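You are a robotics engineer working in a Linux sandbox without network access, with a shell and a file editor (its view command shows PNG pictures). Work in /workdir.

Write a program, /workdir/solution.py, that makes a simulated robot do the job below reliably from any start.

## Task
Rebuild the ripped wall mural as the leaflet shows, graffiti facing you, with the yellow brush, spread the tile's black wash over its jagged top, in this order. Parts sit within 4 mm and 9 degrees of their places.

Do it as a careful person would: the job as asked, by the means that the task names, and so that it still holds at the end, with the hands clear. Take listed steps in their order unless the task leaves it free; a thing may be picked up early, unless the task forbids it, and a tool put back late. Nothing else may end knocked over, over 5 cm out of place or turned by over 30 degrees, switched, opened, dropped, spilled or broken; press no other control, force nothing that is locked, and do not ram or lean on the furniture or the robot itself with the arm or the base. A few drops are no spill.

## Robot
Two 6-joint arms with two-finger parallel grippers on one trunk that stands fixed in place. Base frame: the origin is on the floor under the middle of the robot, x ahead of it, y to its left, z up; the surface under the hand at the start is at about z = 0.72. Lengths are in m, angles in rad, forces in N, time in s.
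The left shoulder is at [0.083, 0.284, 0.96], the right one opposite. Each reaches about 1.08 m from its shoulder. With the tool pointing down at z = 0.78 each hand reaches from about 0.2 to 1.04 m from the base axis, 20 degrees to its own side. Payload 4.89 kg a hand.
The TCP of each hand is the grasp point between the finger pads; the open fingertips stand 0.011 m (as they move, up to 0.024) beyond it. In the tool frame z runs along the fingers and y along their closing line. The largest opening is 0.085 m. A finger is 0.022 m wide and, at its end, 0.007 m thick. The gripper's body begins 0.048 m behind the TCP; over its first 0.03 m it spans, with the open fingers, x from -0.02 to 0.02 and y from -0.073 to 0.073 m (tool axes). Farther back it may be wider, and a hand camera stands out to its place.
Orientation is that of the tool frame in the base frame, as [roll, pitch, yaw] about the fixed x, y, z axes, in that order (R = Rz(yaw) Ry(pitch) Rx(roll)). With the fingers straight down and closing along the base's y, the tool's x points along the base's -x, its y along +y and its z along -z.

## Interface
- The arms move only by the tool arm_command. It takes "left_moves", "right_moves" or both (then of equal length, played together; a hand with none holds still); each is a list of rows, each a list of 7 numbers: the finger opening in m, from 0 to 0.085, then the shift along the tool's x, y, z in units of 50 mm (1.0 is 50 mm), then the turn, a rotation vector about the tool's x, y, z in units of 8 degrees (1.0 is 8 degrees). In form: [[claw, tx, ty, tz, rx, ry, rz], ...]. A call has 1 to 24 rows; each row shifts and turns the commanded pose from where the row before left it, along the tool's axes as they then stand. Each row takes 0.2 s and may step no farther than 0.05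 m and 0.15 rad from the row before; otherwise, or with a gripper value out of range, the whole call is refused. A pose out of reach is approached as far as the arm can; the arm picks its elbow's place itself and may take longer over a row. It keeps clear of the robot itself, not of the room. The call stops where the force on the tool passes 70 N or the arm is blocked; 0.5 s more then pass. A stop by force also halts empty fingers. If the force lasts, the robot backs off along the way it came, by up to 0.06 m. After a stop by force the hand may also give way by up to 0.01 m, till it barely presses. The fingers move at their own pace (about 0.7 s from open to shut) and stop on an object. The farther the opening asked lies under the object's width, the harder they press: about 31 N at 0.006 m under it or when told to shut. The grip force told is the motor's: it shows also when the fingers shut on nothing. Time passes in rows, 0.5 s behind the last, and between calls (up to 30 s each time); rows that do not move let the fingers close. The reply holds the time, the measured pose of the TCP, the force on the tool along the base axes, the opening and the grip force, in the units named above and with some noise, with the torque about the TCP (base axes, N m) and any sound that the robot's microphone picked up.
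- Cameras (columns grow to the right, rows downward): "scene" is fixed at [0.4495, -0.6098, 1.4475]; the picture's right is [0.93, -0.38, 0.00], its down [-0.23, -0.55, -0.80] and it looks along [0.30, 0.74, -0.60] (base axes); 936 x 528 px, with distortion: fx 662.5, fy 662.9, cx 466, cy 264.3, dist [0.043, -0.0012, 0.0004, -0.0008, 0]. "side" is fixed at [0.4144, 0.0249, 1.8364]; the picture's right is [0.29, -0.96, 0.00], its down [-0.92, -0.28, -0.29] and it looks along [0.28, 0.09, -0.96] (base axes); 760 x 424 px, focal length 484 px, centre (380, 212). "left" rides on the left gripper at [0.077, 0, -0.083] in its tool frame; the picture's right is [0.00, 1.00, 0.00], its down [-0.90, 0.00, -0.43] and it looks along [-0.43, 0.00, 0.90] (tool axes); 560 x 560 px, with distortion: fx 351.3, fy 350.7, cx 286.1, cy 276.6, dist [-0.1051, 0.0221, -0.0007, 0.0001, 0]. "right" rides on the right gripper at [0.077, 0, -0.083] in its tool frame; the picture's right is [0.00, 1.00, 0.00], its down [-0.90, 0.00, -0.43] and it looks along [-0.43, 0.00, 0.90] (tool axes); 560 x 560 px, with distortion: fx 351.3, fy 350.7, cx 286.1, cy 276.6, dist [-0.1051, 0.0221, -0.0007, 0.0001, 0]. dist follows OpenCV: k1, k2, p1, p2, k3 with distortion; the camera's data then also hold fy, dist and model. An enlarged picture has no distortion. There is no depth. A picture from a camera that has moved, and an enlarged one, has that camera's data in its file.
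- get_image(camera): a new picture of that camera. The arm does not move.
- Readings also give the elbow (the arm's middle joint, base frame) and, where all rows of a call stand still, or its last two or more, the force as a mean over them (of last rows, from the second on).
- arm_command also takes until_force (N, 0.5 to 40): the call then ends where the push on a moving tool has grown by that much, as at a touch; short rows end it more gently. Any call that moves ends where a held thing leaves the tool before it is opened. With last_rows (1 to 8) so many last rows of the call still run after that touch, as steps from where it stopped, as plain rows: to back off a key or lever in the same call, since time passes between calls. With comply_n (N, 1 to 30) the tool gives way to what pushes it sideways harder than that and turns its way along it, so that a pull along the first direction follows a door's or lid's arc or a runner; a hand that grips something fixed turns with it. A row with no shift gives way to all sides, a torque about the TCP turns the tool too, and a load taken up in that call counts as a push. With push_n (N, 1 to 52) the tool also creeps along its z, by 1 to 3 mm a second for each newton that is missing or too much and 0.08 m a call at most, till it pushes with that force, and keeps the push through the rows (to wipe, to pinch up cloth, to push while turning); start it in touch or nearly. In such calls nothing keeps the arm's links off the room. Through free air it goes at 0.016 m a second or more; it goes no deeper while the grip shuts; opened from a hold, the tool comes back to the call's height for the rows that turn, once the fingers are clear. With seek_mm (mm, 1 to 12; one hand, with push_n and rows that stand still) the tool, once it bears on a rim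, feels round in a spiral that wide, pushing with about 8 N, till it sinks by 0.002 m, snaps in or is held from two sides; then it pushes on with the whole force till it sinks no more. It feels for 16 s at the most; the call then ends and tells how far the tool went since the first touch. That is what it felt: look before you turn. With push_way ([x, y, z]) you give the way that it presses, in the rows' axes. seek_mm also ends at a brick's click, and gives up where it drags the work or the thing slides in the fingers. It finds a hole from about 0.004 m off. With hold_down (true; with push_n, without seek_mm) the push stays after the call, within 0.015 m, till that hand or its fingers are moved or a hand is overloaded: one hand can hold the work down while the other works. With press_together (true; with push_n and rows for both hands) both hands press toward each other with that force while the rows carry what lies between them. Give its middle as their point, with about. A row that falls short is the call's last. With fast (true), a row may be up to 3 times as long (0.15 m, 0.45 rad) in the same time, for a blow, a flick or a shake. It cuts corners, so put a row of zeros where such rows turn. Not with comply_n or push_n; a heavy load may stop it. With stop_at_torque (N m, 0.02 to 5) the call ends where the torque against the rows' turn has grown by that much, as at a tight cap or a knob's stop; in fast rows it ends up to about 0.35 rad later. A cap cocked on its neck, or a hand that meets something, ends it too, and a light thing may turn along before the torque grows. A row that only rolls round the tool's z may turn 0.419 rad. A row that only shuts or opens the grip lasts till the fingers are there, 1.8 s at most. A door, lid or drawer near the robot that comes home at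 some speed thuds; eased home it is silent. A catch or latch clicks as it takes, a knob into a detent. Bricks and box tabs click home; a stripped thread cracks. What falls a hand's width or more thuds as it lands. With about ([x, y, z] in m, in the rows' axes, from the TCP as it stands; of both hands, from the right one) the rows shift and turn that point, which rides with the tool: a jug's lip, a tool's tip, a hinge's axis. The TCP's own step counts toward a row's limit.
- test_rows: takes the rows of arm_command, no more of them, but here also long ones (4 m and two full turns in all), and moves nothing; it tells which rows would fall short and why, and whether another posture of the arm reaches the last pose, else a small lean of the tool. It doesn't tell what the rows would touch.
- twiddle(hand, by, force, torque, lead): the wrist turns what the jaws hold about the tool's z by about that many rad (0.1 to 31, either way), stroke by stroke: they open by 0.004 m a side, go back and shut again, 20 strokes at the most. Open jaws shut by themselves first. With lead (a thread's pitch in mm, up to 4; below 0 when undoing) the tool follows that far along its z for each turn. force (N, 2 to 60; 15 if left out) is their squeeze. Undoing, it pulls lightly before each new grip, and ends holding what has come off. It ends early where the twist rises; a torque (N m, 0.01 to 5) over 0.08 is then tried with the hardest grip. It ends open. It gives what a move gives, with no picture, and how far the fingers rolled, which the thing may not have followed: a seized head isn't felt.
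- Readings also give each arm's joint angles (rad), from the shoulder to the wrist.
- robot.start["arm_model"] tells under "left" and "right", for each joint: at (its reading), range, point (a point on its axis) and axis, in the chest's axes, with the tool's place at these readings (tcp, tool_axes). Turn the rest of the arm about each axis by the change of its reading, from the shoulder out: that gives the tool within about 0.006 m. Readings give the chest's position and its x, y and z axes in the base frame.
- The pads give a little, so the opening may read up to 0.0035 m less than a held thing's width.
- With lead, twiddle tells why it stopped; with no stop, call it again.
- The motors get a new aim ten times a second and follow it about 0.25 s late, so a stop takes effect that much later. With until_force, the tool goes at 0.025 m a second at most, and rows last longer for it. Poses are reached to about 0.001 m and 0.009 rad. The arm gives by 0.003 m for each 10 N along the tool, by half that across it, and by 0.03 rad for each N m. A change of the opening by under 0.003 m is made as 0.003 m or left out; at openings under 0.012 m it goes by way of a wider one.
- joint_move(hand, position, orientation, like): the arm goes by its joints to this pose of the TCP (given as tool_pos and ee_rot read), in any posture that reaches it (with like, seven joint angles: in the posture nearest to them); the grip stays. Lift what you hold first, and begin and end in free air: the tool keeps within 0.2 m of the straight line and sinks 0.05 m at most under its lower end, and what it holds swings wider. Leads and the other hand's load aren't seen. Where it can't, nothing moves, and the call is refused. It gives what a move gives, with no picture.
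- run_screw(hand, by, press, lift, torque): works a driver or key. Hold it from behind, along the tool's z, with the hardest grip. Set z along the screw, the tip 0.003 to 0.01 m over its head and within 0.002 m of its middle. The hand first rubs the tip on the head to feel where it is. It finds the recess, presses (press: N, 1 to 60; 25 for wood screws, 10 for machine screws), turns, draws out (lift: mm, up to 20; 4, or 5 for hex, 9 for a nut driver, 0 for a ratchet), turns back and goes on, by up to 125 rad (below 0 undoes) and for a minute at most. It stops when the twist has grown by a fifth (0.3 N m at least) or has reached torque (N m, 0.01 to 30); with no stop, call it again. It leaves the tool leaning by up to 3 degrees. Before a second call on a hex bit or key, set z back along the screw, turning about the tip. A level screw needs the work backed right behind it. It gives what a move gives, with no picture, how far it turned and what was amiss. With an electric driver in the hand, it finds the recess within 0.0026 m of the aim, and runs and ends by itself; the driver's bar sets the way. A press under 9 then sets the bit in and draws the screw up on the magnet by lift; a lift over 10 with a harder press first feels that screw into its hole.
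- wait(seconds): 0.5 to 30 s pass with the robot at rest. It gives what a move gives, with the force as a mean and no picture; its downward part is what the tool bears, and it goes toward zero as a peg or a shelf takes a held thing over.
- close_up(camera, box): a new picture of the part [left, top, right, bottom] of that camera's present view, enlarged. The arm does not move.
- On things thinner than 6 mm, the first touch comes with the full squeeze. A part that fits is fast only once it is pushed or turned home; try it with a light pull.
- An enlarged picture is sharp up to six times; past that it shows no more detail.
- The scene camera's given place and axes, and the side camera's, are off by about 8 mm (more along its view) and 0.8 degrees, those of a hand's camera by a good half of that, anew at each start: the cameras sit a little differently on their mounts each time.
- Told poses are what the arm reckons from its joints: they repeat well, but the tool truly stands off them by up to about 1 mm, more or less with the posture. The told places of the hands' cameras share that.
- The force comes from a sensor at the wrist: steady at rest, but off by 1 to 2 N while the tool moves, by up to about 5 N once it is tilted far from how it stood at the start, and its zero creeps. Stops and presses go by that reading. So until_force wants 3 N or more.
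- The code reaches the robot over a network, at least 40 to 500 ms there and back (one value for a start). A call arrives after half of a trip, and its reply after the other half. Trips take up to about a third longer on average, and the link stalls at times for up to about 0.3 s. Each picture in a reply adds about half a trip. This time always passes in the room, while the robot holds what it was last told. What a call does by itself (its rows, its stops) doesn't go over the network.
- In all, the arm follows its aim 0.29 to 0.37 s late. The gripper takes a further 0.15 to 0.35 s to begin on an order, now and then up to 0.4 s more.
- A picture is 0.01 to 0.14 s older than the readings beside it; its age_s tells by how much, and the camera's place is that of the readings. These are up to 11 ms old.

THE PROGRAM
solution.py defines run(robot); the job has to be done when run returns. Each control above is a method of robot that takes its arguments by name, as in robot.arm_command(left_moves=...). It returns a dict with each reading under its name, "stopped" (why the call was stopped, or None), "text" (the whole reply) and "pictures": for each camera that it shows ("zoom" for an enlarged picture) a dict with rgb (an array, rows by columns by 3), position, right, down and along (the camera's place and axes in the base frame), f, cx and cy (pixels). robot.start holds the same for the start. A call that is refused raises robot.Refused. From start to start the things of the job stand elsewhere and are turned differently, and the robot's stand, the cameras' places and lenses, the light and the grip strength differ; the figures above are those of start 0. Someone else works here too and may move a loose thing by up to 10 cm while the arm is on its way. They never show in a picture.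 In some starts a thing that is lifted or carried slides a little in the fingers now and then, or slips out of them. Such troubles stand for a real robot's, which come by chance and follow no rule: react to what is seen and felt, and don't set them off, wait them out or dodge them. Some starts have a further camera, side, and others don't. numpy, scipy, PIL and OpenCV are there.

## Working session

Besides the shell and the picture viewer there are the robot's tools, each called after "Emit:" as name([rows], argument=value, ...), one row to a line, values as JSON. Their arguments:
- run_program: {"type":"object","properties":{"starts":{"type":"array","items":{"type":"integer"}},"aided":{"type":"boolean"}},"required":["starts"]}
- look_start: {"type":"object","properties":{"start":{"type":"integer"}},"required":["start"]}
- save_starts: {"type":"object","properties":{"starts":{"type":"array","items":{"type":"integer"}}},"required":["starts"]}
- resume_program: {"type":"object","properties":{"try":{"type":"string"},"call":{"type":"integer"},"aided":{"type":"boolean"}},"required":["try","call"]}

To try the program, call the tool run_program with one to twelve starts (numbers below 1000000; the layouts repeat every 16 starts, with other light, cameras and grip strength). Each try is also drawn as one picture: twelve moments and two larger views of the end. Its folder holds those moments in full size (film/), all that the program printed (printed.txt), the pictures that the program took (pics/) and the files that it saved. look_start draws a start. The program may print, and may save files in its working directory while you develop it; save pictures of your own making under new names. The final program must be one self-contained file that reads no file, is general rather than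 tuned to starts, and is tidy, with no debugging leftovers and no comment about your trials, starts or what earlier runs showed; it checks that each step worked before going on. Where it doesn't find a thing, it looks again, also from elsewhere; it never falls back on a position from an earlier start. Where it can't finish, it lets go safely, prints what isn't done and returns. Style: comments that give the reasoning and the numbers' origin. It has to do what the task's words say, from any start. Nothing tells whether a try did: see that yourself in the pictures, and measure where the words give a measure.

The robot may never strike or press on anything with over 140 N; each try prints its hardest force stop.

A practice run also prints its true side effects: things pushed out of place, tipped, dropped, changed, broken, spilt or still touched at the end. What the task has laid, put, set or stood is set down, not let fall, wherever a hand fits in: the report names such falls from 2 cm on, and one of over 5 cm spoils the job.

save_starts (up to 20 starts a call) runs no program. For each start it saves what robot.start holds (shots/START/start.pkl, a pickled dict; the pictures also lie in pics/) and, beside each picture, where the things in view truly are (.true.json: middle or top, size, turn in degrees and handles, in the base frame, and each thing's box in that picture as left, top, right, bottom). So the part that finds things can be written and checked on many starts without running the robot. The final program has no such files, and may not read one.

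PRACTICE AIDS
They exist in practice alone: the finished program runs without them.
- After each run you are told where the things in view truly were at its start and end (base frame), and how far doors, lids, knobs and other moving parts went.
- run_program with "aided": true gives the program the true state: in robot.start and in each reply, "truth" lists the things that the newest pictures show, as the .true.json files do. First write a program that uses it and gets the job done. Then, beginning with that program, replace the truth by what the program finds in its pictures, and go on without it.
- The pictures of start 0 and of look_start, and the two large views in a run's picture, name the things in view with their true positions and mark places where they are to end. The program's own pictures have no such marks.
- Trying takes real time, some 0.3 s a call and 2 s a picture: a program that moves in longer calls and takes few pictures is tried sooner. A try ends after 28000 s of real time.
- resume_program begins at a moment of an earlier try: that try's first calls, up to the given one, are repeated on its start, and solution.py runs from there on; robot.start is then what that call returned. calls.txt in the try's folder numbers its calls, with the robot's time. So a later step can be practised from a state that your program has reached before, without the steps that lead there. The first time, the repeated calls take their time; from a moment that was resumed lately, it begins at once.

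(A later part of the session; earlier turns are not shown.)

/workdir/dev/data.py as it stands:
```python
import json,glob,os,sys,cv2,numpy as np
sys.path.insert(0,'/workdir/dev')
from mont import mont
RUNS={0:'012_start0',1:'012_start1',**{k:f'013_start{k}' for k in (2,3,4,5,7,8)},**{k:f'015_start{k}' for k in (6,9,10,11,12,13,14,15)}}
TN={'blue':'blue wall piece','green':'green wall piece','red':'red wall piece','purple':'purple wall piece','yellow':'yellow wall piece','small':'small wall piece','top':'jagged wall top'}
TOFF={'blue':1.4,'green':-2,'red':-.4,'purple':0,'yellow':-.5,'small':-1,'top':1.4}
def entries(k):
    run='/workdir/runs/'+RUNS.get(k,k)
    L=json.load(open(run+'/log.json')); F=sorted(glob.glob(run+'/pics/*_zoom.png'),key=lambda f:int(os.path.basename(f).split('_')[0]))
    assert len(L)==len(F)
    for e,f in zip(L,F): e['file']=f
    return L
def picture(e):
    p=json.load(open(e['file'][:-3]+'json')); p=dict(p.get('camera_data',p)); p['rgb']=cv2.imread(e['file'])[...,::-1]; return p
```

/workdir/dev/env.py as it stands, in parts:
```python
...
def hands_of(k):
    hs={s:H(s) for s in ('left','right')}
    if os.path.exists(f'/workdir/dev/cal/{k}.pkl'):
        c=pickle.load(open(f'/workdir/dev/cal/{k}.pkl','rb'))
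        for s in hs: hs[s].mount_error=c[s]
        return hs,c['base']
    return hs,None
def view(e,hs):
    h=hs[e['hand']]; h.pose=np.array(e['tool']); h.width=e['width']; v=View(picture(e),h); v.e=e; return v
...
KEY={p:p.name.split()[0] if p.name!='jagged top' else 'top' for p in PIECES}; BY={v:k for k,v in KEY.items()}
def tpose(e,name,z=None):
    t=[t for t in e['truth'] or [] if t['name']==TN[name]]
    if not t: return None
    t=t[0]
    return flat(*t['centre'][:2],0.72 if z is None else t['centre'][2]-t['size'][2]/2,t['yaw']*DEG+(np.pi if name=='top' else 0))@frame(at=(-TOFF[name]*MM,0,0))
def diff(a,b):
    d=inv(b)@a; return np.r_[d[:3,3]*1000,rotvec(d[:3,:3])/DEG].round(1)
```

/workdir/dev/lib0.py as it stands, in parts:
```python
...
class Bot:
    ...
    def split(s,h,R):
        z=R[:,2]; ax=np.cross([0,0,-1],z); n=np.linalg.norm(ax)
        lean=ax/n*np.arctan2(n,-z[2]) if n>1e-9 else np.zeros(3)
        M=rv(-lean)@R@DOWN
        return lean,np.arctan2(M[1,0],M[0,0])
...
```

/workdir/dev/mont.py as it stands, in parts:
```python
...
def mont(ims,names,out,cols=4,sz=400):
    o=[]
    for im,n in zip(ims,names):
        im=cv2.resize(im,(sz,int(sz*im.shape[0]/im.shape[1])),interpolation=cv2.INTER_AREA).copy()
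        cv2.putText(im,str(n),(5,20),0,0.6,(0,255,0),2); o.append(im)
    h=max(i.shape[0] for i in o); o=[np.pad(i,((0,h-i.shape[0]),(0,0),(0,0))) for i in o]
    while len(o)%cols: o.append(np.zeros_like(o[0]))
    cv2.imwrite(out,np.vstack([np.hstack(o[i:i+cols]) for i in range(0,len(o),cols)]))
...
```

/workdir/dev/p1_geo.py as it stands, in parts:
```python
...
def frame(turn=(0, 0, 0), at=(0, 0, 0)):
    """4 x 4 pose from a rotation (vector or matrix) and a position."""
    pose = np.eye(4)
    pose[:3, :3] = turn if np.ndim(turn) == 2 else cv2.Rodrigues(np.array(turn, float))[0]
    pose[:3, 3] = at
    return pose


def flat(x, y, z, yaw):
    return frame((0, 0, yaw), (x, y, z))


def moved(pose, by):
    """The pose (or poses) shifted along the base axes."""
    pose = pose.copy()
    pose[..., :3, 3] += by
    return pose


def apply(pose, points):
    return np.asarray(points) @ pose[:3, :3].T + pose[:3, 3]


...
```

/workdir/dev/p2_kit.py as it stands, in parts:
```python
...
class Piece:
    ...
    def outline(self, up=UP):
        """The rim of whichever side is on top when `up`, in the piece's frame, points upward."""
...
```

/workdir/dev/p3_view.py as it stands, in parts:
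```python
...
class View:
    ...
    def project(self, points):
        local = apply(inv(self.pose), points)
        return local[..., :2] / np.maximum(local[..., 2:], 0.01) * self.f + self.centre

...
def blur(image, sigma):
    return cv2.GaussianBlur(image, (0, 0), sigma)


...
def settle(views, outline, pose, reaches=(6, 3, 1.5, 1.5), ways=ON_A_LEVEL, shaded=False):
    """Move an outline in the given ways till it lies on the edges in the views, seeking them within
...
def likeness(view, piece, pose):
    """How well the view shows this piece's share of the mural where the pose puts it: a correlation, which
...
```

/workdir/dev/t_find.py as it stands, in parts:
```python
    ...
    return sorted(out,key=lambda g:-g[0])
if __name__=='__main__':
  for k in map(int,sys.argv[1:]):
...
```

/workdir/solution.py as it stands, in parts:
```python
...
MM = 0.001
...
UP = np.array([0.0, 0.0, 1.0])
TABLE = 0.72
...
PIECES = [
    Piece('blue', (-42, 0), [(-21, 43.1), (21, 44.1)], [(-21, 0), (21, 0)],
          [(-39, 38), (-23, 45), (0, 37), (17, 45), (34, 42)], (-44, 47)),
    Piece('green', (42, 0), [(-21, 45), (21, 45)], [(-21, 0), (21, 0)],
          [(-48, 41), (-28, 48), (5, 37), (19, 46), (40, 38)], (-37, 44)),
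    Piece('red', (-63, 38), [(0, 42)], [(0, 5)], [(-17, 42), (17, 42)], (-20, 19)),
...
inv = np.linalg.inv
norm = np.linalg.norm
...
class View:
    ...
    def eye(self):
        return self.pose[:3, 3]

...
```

```bash
cd /workdir && cat > dev/t_like.py <<'EOF'
from env import *
good={};bad={}
for k in range(2,16):
    E=entries(k); hs,base=hands_of(k)
    for e in E:
        tg=e['tag'].split()
        if tg[0] in('insp1','insp2'):
            T=tpose(e,tg[1]); p=BY[tg[1]]
            if T is None: continue
            v=view(e,hs)
            for q in PIECES:
                if abs(q.size[0]-p.size[0])>0.02 or abs(q.size[2]-p.size[2])>0.008: continue
                for a in (0,np.pi):
                    pose,fit=settle([v],q.outline(),T@frame((0,0,a)))
                    l=likeness(v,q,pose)
                    if l is None: continue
                    if q is p and a==0: good.setdefault(tg[1],[]).append(round(l,2))
                    else: bad.setdefault((KEY[q],'on',tg[1],'front' if a==0 else 'back'),[]).append(l)
for k,v in good.items(): print(k,sorted(v))
for k,v in bad.items():
    if max(v)>0.25: print(k,round(max(v),2),round(np.median(v),2))
EOF
python3 dev/t_like.py
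cat > dev/t_hover.py <<'EOF'
from env import *
rng=np.random.default_rng(0); res={}
for k in range(16):
    E=entries(k); hs,base=hands_of(k)
    for e in E:
        tg=e['tag'].split()
        if tg[0] in('hover','down'):
            T=tpose(e,tg[1]); p=BY[tg[1]]
            if T is None: continue
            v=view(e,hs)
            for sh in (False,True):
                pose,fit=settle([v],p.outline(),T@flat(*rng.normal(0,0.002,2),0,rng.normal(0,0.04)),shaded=sh); d=diff(pose,T)
                w=rng.uniform(0,7); off=settle([v],p.outline(),T@flat(0.03*np.cos(w),0.03*np.sin(w),0,0),shaded=sh)[1]
                res.setdefault((tg[0],sh,tg[1]),[]).append((*d[[0,1,5]],fit,off))
                if norm(d[:2])>2.5 or abs(d[5])>2 or fit<0.35: print(k,e['tag'],sh,os.path.basename(e['file']),d,'%.2f'%fit)
for k,v in sorted(res.items()):
    v=np.array(v); print(k,len(v),'mean',np.median(v[:,:3],0).round(1),'sd',v[:,:3].std(0).round(1),'fit min %.2f med %.2f'%(v[:,3].min(),np.median(v[:,3])),'off max %.2f'%v[:,4].max())
EOF
python3 dev/t_hover.py
```

```text
blue [0.7, 0.71, 0.71, 0.72, 0.73, 0.74, 0.74, 0.74, 0.75, 0.76, 0.78]
green [0.77, 0.78, 0.78, 0.78, 0.78, 0.79, 0.79, 0.79, 0.79, 0.79, 0.79, 0.8, 0.81, 0.82]
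red [0.81, 0.83, 0.83, 0.83, 0.84, 0.85, 0.85, 0.85, 0.85, 0.86, 0.86, 0.87, 0.87]
purple [0.64, 0.65, 0.65, 0.66, 0.66, 0.67, 0.67, 0.68, 0.68, 0.68, 0.68, 0.68, 0.69, 0.69]
yellow [0.77, 0.78, 0.78, 0.79, 0.79, 0.79, 0.8, 0.8, 0.8, 0.8, 0.8, 0.8]
small [0.88, 0.88, 0.9, 0.9, 0.9, 0.9, 0.9, 0.91, 0.91, 0.91, 0.92, 0.92, 0.92, 0.92]
top [0.65, 0.74, 0.75, 0.77, 0.77, 0.79, 0.82, 0.82, 0.83, 0.83, 0.83, 0.84, 0.86]
('red', 'on', 'purple', 'front') 0.31 0.3
1 hover top False 197_zoom.png [-3.8  0.4  0.   0.   0.   0.1] 0.64
1 down top True 201_zoom.png [-5.5  0.2  0.   0.   0.  -0.2] 0.61
4 down red False 197_zoom.png [ 1.7  2.   0.   0.   0.  -3.2] 0.00
4 down red True 197_zoom.png [ 1.9 -0.8  0.   0.   0.  -1.9] 0.00
5 down small True 256_zoom.png [-3.4  0.7  0.   0.   0.  -1.2] 0.54
6 down blue False 135_zoom.png [ 0.5 -3.1  0.   0.   0.   0.3] 0.81
6 down blue True 135_zoom.png [ 0.5 -3.1  0.   0.   0.   0.3] 0.85
6 down green False 157_zoom.png [ 0.3 -3.2  0.   0.   0.  -0.7] 0.92
6 down green True 157_zoom.png [ 0.3 -3.2  0.   0.   0.  -0.7] 0.93
6 hover red False 178_zoom.png [-0.5 -2.5  0.   0.   0.  -0.5] 0.89
6 hover red True 178_zoom.png [-0.4 -2.5  0.   0.   0.  -0.4] 0.89
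6 down red False 181_zoom.png [-0.8 -3.4  0.   0.   0.  -0.1] 0.83
6 down red True 181_zoom.png [-0.8 -3.4  0.   0.   0.  -0.4] 0.85
6 hover small False 249_zoom.png [ 1.7 -2.7  0.   0.   0.  -0.5] 0.93
6 hover small True 249_zoom.png [ 1.6 -2.8  0.   0.   0.  -0.7] 0.93
6 down small False 252_zoom.png [2.8 3.2 0.  0.  0.  2.5] 0.38
6 down small True 252_zoom.png [ 3.4  0.8  0.   0.   0.  -3.6] 0.33
6 down top True 275_zoom.png [2.4 1.1 0.  0.  0.  0.7] 0.82
8 hover small False 244_zoom.png [-5.3  1.5  0.   0.   0.  -0.7] 0.59
9 down small True 236_zoom.png [ 2.5 -0.4  0.   0.   0.  -1.3] 0.59
11 hover blue False 128_zoom.png [ 1.4 -2.2  0.   0.   0.   0.1] 0.92
11 hover blue True 128_zoom.png [ 1.5 -2.2  0.   0.   0.   0.1] 0.92
11 down blue False 131_zoom.png [ 2.4 -2.2  0.   0.   0.   0.1] 0.80
11 down blue True 131_zoom.png [ 2.4 -2.2  0.   0.   0.   0.1] 0.83
11 hover green False 151_zoom.png [ 1.1 -2.4  0.   0.   0.  -0.1] 0.94
11 hover green True 151_zoom.png [ 1.1 -2.4  0.   0.   0.  -0.1] 0.94
11 down green False 154_zoom.png [-2.2 -2.6  0.   0.   0.  -0.3] 0.51
11 down green True 154_zoom.png [ 2.1 -2.5  0.   0.   0.  -0.1] 0.88
11 down yellow False 222_zoom.png [1.1 2.  0.  0.  0.  3.7] 0.00
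11 down yellow True 222_zoom.png [ 0.8  0.4  0.   0.   0.  -2.8] 0.00
11 down small False 251_zoom.png [ 3.1 -0.8  0.   0.   0.  -2.3] 0.76
11 down small True 251_zoom.png [ 3.2 -0.8  0.   0.   0.  -1.6] 0.79
12 down purple False 240_zoom.png [  3.6   3.3   0.    0.    0.  -16.1] 0.27
13 down top False 272_zoom.png [ 1.5 -2.1  0.   0.   0.  -0.3] 0.79
14 down green False 160_zoom.png [ 0.6  0.4  0.   0.   0.  -0.5] 0.00
14 down green True 160_zoom.png [-0.5 -0.7  0.   0.   0.  -0.7] 0.00
15 hover top True 275_zoom.png [-3.8 -1.2  0.   0.   0.  -0.1] 0.85
('down', False, 'blue') 20 mean [0.1 0.4 0.1] sd [0.8 1.2 0.3] fit min 0.79 med 0.91 off max 0.42
('down', False, 'green') 19 mean [ 0.1 -0.4 -0.1] sd [0.8 1.1 0.3] fit min 0.00 med 0.88 off max 0.41
('down', False, 'purple') 13 mean [0.  0.2 0.2] sd [1.3 1.1 4.4] fit min 0.27 med 0.74 off max 0.46
('down', False, 'red') 14 mean [ 0.4 -0.3 -0.1] sd [0.8 1.2 0.9] fit min 0.00 med 0.82 off max 0.46
('down', False, 'small') 13 mean [ 0.5  0.7 -0.1] sd [1.2 1.1 1. ] fit min 0.38 med 0.80 off max 0.46
('down', False, 'top') 11 mean [1.4 0.2 0.2] sd [0.8 1.2 0.4] fit min 0.59 med 0.76 off max 0.42
('down', False, 'yellow') 14 mean [-0.2  0.1 -0.1] sd [0.8 0.9 1. ] fit min 0.00 med 0.83 off max 0.50
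('down', True, 'blue') 20 mean [0.1 0.4 0.2] sd [0.8 1.2 0.3] fit min 0.81 med 0.92 off max 0.44
('down', True, 'green') 19 mean [ 0.1 -0.7 -0.1] sd [0.8 1.  0.3] fit min 0.00 med 0.89 off max 0.58
('down', True, 'purple') 13 mean [-0.1  0.2  0.3] sd [1.  0.7 0.4] fit min 0.41 med 0.81 off max 0.57
('down', True, 'red') 14 mean [ 0.4 -0.6  0. ] sd [0.8 0.9 0.6] fit min 0.00 med 0.85 off max 0.51
('down', True, 'small') 13 mean [ 0.5  0.7 -0.3] sd [1.8 0.8 1.3] fit min 0.33 med 0.80 off max 0.60
('down', True, 'top') 11 mean [1.3 0.2 0. ] sd [2.  1.2 0.4] fit min 0.61 med 0.78 off max 0.66
('down', True, 'yellow') 14 mean [-0.2  0.2 -0.2] sd [0.8 0.8 0.7] fit min 0.00 med 0.85 off max 0.54
('hover', False, 'blue') 20 mean [0.1 0.3 0.2] sd [0.6 1.1 0.3] fit min 0.83 med 0.94 off max 0.36
('hover', False, 'green') 19 mean [-0.3 -0.2 -0.1] sd [0.7 1.  0.3] fit min 0.85 med 0.92 off max 0.46
('hover', False, 'purple') 13 mean [-0.1  0.1  0.1] sd [0.9 0.6 0.3] fit min 0.86 med 0.92 off max 0.47
('hover', False, 'red') 14 mean [ 0.7 -0.2 -0.1] sd [0.5 0.7 0.4] fit min 0.89 med 0.93 off max 0.42
('hover', False, 'small') 13 mean [ 0.5  0.5 -0.5] sd [1.8 1.  0.3] fit min 0.59 med 0.90 off max 0.36
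('hover', False, 'top') 11 mean [0.8 0.1 0. ] sd [1.5 1.2 0.3] fit min 0.64 med 0.87 off max 0.69
('hover', False, 'yellow') 14 mean [-0.1  0.  -0.2] sd [0.7 0.8 0.2] fit min 0.89 med 0.95 off max 0.42
('hover', True, 'blue') 20 mean [0.1 0.3 0.2] sd [0.6 1.1 0.3] fit min 0.84 med 0.94 off max 0.44
('hover', True, 'green') 19 mean [-0.3 -0.2 -0.1] sd [0.7 1.  0.3] fit min 0.86 med 0.93 off max 0.41
('hover', True, 'purple') 13 mean [-0.1  0.1  0. ] sd [0.9 0.6 0.3] fit min 0.86 med 0.92 off max 0.52
('hover', True, 'red') 14 mean [ 0.8 -0.2  0. ] sd [0.5 0.7 0.3] fit min 0.89 med 0.93 off max 0.46
('hover', True, 'small') 13 mean [ 0.5  0.5 -0.4] sd [0.9 1.  0.4] fit min 0.82 med 0.91 off max 0.47
('hover', True, 'top') 11 mean [ 0.8  0.1 -0.1] sd [1.4 1.2 0.3] fit min 0.73 med 0.87 off max 0.59
('hover', True, 'yellow') 14 mean [-0.2  0.  -0.1] sd [0.7 0.7 0.2] fit min 0.89 med 0.95 off max 0.47
```

```bash
cd /workdir && cat > dev/t_inhand.py <<'EOF'
from env import *
res={}; ims=[];names=[]
def draw(v,e,outline,pose):
    im=np.ascontiguousarray(picture(e)['rgb'][...,::-1]); im=(255*(im/255)**0.6).astype(np.uint8)
    for q in v.project(apply(pose,outline.points)): cv2.circle(im,tuple(int(round(c)) for c in q),2,(0,255,0),-1)
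    return im
for k in range(16):
    E=entries(k); hs,base=hands_of(k); held=None
    for e in E:
        tg=e['tag'].split()
        if tg[0] in('shut','lifted','carried'):
            p=BY[tg[1]]; T=tpose(e,tg[1],z=1)
            if T is None or e['width']<0.0325: continue
            v=view(e,hs); tool=np.array(e['tool']); R=tool[:3,:3]
            ways=np.array([np.r_[R[:,0],0,0,0],np.r_[R[:,2],0,0,0],np.r_[0,0,0,R[:,1]/0.04]])
            if tg[0]=='shut':
                T=tpose(e,tg[1]); held=inv(tool)@T; a=np.arctan2(held[0,2],held[2,2]); side=np.sign(held[1,1])
                held=frame((0,a,0),held[:3,3]*(1,0,1))@frame((0,0,0 if side>0 else np.pi))
                ways0=np.r_[ways,[np.r_[R[:,1],0,0,0]]]
                pose,fit=settle([v],p.outline(),tool@held,(4,2,1.5,1.5),ways0,True); ref=inv(tool)@pose; d=diff(pose,tool@held)
                res.setdefault(('shut',tg[1]),[]).append((d[0],d[2],d[4],fit)); t0=[t for t in e['truth'] if t['name']==TN[tg[1]]][0]; c0=apply(inv(tool),t0['centre']); continue
            if held is None: continue
            best=max((settle([v],p.outline(),moved(tool@ref,-UP*dz),(5,3,1.5,1.5),ways,True) for dz in (0,0.005,0.01)),key=lambda r:r[1]); pose,fit=best
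            now=pose@inv(ref)@held
            t=[t for t in e['truth'] if t['name']==TN[tg[1]]][0]; Rp=(tool@held)[:3,:3]
            true=Rp.T@(t['centre']-apply(tool,c0))*1000; est=Rp.T@(apply(now,p.middle)-apply(tool@held,p.middle))*1000; tilt=diff(now,tool@held)[4]
            err=(est-true); res.setdefault(('diff',tg[1]),[]).append((err[0],err[2],abs(tilt)-t['tilt'],fit))
            if abs(err[0])>2 or abs(err[2])>3 or abs(abs(tilt)-t['tilt'])>2.5 or t['tilt']>2 or abs(true[2])>3:
                print(k,e['tag'],os.path.basename(e['file']),'true',true.round(1),t['tilt'],'est',est.round(1),tilt,'fit %.2f'%fit)
                if abs(err[0])>2 or abs(err[2])>3 or abs(abs(tilt)-t['tilt'])>2.5: ims.append(draw(v,e,p.outline(),pose)); names.append(f"{k} {e['tag']}")
for k,v in sorted(res.items()):
    v=np.array(v); print(k,len(v),'median',np.median(v[:,:3],0).round(1),'sd',v[:,:3].std(0).round(1),'fit min %.2f med %.2f'%(v[:,3].min(),np.median(v[:,3])))
mont(ims[:20],names,'pics/m.png',5,320)
EOF
python3 dev/t_inhand.py
```

```text
0 carried blue 069_zoom.png true [-0.1 -0.   0.4] 0 est [ 0.8 -0.   0.6] -3.1 fit 0.77
0 lifted red 116_zoom.png true [-0.1  0.2  0.1] 0 est [ 2.8  0.  -3.2] -1.8 fit 0.79
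0 carried small 187_zoom.png true [-1.4  0.2 -0.1] 1 est [0.7 0.  0.5] 0.3 fit 0.82
1 carried small 185_zoom.png true [ 0.7 -0.1 -0.4] 0 est [-1.6  0.   0.6] 3.2 fit 0.76
2 lifted green 148_zoom.png true [  0.1  -0.  -69.5] 0 est [-0. -0. -0.] 0.0 fit 0.00
2 carried green 151_zoom.png true [-4336.   4489.7  -165.8] 0 est [-0.  0. -0.] -0.0 fit 0.00
4 carried blue 139_zoom.png true [ 1.2 -0.5 -5.5] 1 est [ 0.4  0.  -6.2] 0.8 fit 0.85
4 carried purple 233_zoom.png true [-0.1 -0.9 -6. ] 1 est [ 2.5 -0.  -8.3] -0.9 fit 0.84
5 carried blue 153_zoom.png true [-0.1 -0.3 -0.3] 0 est [-2.5  0.   3.5] 2.6 fit 0.53
5 lifted purple 216_zoom.png true [-0.5  0.3 -0.6] 0 est [-3.  0. -3.] 2.1 fit 0.87
5 carried purple 219_zoom.png true [-0.1  0.1 -4.5] 0 est [-0.   0.  -3.8] 0.5 fit 0.72
5 carried yellow 240_zoom.png true [-1.2  0.6  0.1] 1 est [ 2.6  0.  -3.8] -2.6 fit 0.51
6 carried red 190_zoom.png true [-0.7 -0.7  0.7] 1 est [ 3.4  0.  -2.7] -2.3 fit 0.91
6 carried yellow 237_zoom.png true [-0.2  0.8 -3.2] 0 est [ 0.2 -0.  -2.2] -0.1 fit 0.73
6 carried small 260_zoom.png true [ 0.7 -0.6  0.5] 0 est [-1.4 -0.   1. ] 3.2 fit 0.76
6 carried top 284_zoom.png true [0.7 1.  0.1] 1 est [ 2.7 -0.  -4.2] -2.1 fit 0.56
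7 carried blue 142_zoom.png true [-0.8 -0.5 -4.1] 1 est [ 1.1 -0.   1.2] -7.2 fit 0.61
8 carried red 191_zoom.png true [-0.8 -0.1 -0.3] 0 est [ 2.9  0.  -3.3] -2.2 fit 0.82
8 carried top 278_zoom.png true [ 0.3  0.9 -0.6] 1 est [ 3.7 -0.  -6.5] -2.9 fit 0.53
9 carried purple 197_zoom.png true [-0.1  0.6 -4.2] 1 est [-2.3 -0.  -2. ] 1.9 fit 0.86
9 carried yellow 222_zoom.png true [ 1.4 -0.9 -6.5] 0 est [-0.9  0.  -4.6] 1.2 fit 0.76
9 carried small 243_zoom.png true [ 0.5 -0.8 -3.9] 2 est [-1.   0.  -4.4] 2.9 fit 0.75
9 carried top 266_zoom.png true [ 0.4 -0.2 -0.8] 0 est [-3.2  0.  -5.2] 6.3 fit 0.69
10 carried small 243_zoom.png true [-0.8 -1.2 -4.5] 2 est [-1.8 -0.  -2.2] 0.1 fit 0.78
11 lifted green 159_zoom.png true [ 0.2  0.2 -4.8] 1 est [-0.   0.  -5.3] -0.7 fit 0.90
11 carried green 162_zoom.png true [  0.8  -1.1 -10.5] 1 est [ -0.5  -0.  -11.1] -1.3 fit 0.87
11 lifted red 183_zoom.png true [-0.1  0.7 -4.1] 1 est [ 1.  -0.  -4.7] -1.8 fit 0.91
11 carried red 185_zoom.png true [-0.5  0.4 -3.7] 1 est [ 0.1 -0.  -3.6] -0.5 fit 0.89
11 lifted small 256_zoom.png true [ 0.8 -0.1 -0.1] 0 est [0.4 0.  0.6] 3.4 fit 0.86
11 carried small 259_zoom.png true [ 1.   0.2 -0.1] 0 est [-0.5  0.   1. ] 4.8 fit 0.82
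11 lifted top 279_zoom.png true [0.  0.5 0.3] 0 est [-2.7 -0.  -4.3] 5.9 fit 0.66
11 carried top 281_zoom.png true [-0.9  0.4 -0.6] 0 est [ 1.2  0.  -0.8] 0.3 fit 0.63
12 carried blue 136_zoom.png true [ 0.3 -0.2 -5.5] 1 est [-0.2  0.  -5. ] 0.9 fit 0.85
12 carried blue 156_zoom.png true [ 0.2  0.8 -4. ] 1 est [ 0.2 -0.  -4.1] 1.1 fit 0.85
12 carried red 225_zoom.png true [-0.1  0.  -6. ] 1 est [-2.5  0.  -4.7] 4.7 fit 0.93
12 carried purple 248_zoom.png true [-0.7 -0.2 -4.9] 2 est [ 0.8 -0.  -3.8] 1.7 fit 0.80
12 carried yellow 270_zoom.png true [ 0.  -0.1 -2.3] 5 est [ 2.  -0.  -4.5] 5.2 fit 0.80
12 carried top 314_zoom.png true [-1.   0.4 -7.3] 1 est [-1.5 -0.1 -8.2] 1.1 fit 0.64
13 carried yellow 234_zoom.png true [-0.5 -0.   0.3] 1 est [-3.1 -0.   1.8] 0.7 fit 0.74
13 carried small 257_zoom.png true [ 0.3  0.7 -2.2] 1 est [-1.7  0.  -1.2] -0.9 fit 0.78
13 lifted top 277_zoom.png true [0.7 0.4 0.4] 0 est [-2.8 -0.1 -3.5] 4.8 fit 0.71
13 carried top 298_zoom.png true [ 0.6 -0.2 -0.2] 0 est [  3.7  -0.  -13.3] -1.0 fit 0.58
14 lifted red 194_zoom.png true [ 0.4  0.1 -5.4] 3 est [-0.5  0.  -4.9] -1.7 fit 0.87
14 carried red 196_zoom.png true [ 0.3 -0.6 -4.9] 2 est [-2.   0.  -2.8] -0.4 fit 0.79
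14 carried purple 218_zoom.png true [ 1.4  0.7 -0.5] 0 est [-1.1 -0.   0.6] 1.0 fit 0.82
15 carried blue 146_zoom.png true [ 0.7 -0.2 -0.1] 0 est [-1.3 -0.   0.5] -0.8 fit 0.79
15 lifted green 167_zoom.png true [ 0.1  0.2 -1.2] 3 est [-0.2  0.  -1.4] -2.6 fit 0.94
15 carried green 170_zoom.png true [-0.   0.3 -1. ] 3 est [-0.3 -0.  -1.3] -1.4 fit 0.87
15 lifted purple 215_zoom.png true [-0.1 -0.1  0.2] 0 est [-1.9 -0.  -2.7] 3.9 fit 0.90
15 carried purple 217_zoom.png true [-0.5 -0.   0.1] 0 est [-2.6 -0.  -1.9] 4.8 fit 0.83
15 carried yellow 240_zoom.png true [-0.9 -1.  -4.9] 3 est [-0.2  0.  -5.5] 2.8 fit 0.86
15 lifted small 261_zoom.png true [-0.1  0.3  0.2] 0 est [-0.4 -0.   0.8] 2.7 fit 0.76
('diff', 'blue') 36 median [-0.2 -0.1  0.4] sd [0.8 1.2 1.2] fit min 0.53 med 0.88
('diff', 'green') 28 median [-0.1  0.1  0.3] sd [8.047e+02 3.290e+01 5.000e-01] fit min 0.00 med 0.89
('diff', 'purple') 26 median [-0.2  0.2  0.4] sd [1.2 1.2 1.2] fit min 0.51 med 0.82
('diff', 'red') 26 median [-0.2  0.1  0.6] sd [1.6 1.4 1. ] fit min 0.58 med 0.87
('diff', 'small') 22 median [-0.4  0.3  0.7] sd [1.  1.  1.6] fit min 0.69 med 0.82
('diff', 'top') 21 median [ 0.3 -0.6  0.4] sd [1.8 3.1 1.9] fit min 0.53 med 0.68
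('diff', 'yellow') 25 median [ 0.2 -0.1  0.2] sd [1.3 1.1 0.5] fit min 0.47 med 0.84
('shut', 'blue') 19 median [ 0.  -0.7  0.2] sd [0.6 0.4 0.6] fit min 0.86 med 0.94
('shut', 'green') 16 median [ 0.2 -1.2 -0.1] sd [1.1 0.6 0.4] fit min 0.00 med 0.94
('shut', 'purple') 13 median [-0.4 -0.3  1.3] sd [0.6 0.7 1.1] fit min 0.70 med 0.87
('shut', 'red') 13 median [-0.4  0.   0.8] sd [0.6 0.5 0.5] fit min 0.77 med 0.86
('shut', 'small') 11 median [-0.3  0.3  1.7] sd [1.  0.6 1.4] fit min 0.78 med 0.84
('shut', 'top') 11 median [ 1.6  0.1 -0.7] sd [0.9 0.4 0.7] fit min 0.71 med 0.79
('shut', 'yellow') 13 median [ 0.4 -0.6  0.2] sd [0.8 0.2 0.3] fit min 0.85 med 0.91
```

View /workdir/pics/m.png

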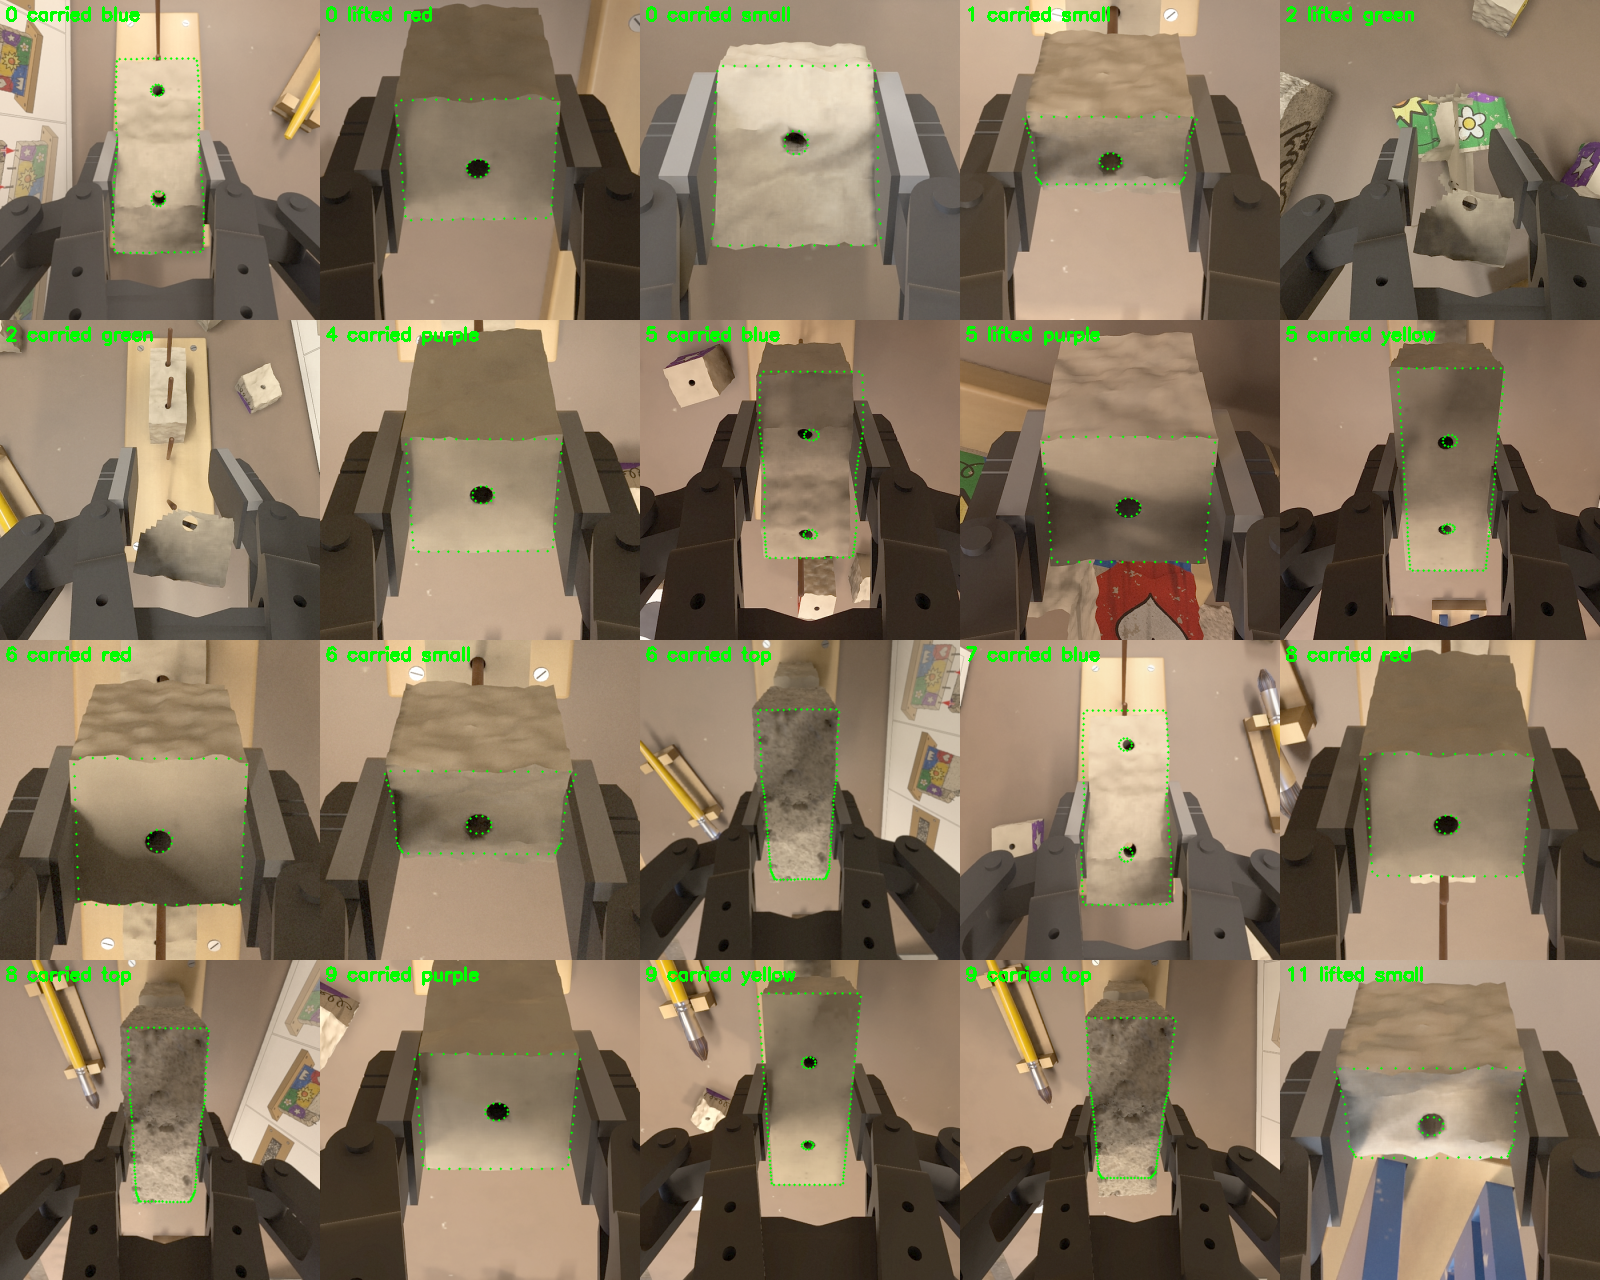

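```bash
cd /workdir && cat > dev/t_bare.py <<'EOF'
from env import *
def patches(view):
    """smooth regions"""
    im=view.image; scale=view.f/(view.eye[2]-TABLE)*MM
    b=blur(im,1.0*scale)
    slope=np.sqrt(sum(((cv2.Sobel(b,-1,*w)/8*scale)**2@np.float32([1,0.5,0.5])) for w in ((1,0),(0,1))))
    smooth=cv2.morphologyEx((slope<0.02).astype(np.uint8),cv2.MORPH_OPEN,np.ones((5,5),np.uint8))
    n,lab,st,_=cv2.connectedComponentsWithStats(smooth,connectivity=4)
    return [(lab==i,st[i,4]/scale**2,np.median(im[lab==i],0)) for i in range(1,n) if st[i,4]/scale**2>40**2],slope
if __name__=='__main__':
  ims=[];names=[]
  for k in map(int,sys.argv[1:]):
    E=entries(k); hs,base=hands_of(k); t0=time.time()
    V=[view(e,hs) for e in E if e['tag'] in ('survey',)]
    for v in V:
        P,slope=patches(v); im=np.ascontiguousarray(picture(v.e)['rgb'][...,::-1]).copy()
        for i,(m,a,c) in enumerate(P):
            im[m]=im[m]*0.6+0.4*np.array([(255,0,0),(0,255,0),(0,0,255),(255,255,0),(255,0,255),(0,255,255)][i%6])
        for i,(m,a,c) in enumerate(P):
            d=cv2.distanceTransform(np.pad(m.astype(np.uint8),1),cv2.DIST_L2,3); y,x=np.unravel_index(d.argmax(),d.shape)
            cv2.putText(im,'%.1f %.2f %.2f'%tuple(c),(min(max(x-110,0),320),min(max(y,50),550)),0,0.9,(255,255,255),2)
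        ims.append(im); names.append(k)
  mont(ims,names,'pics/m.png',8,225)
EOF
python3 dev/t_bare.py 0 3 6 9 12 14
```

```text
(no output)
```

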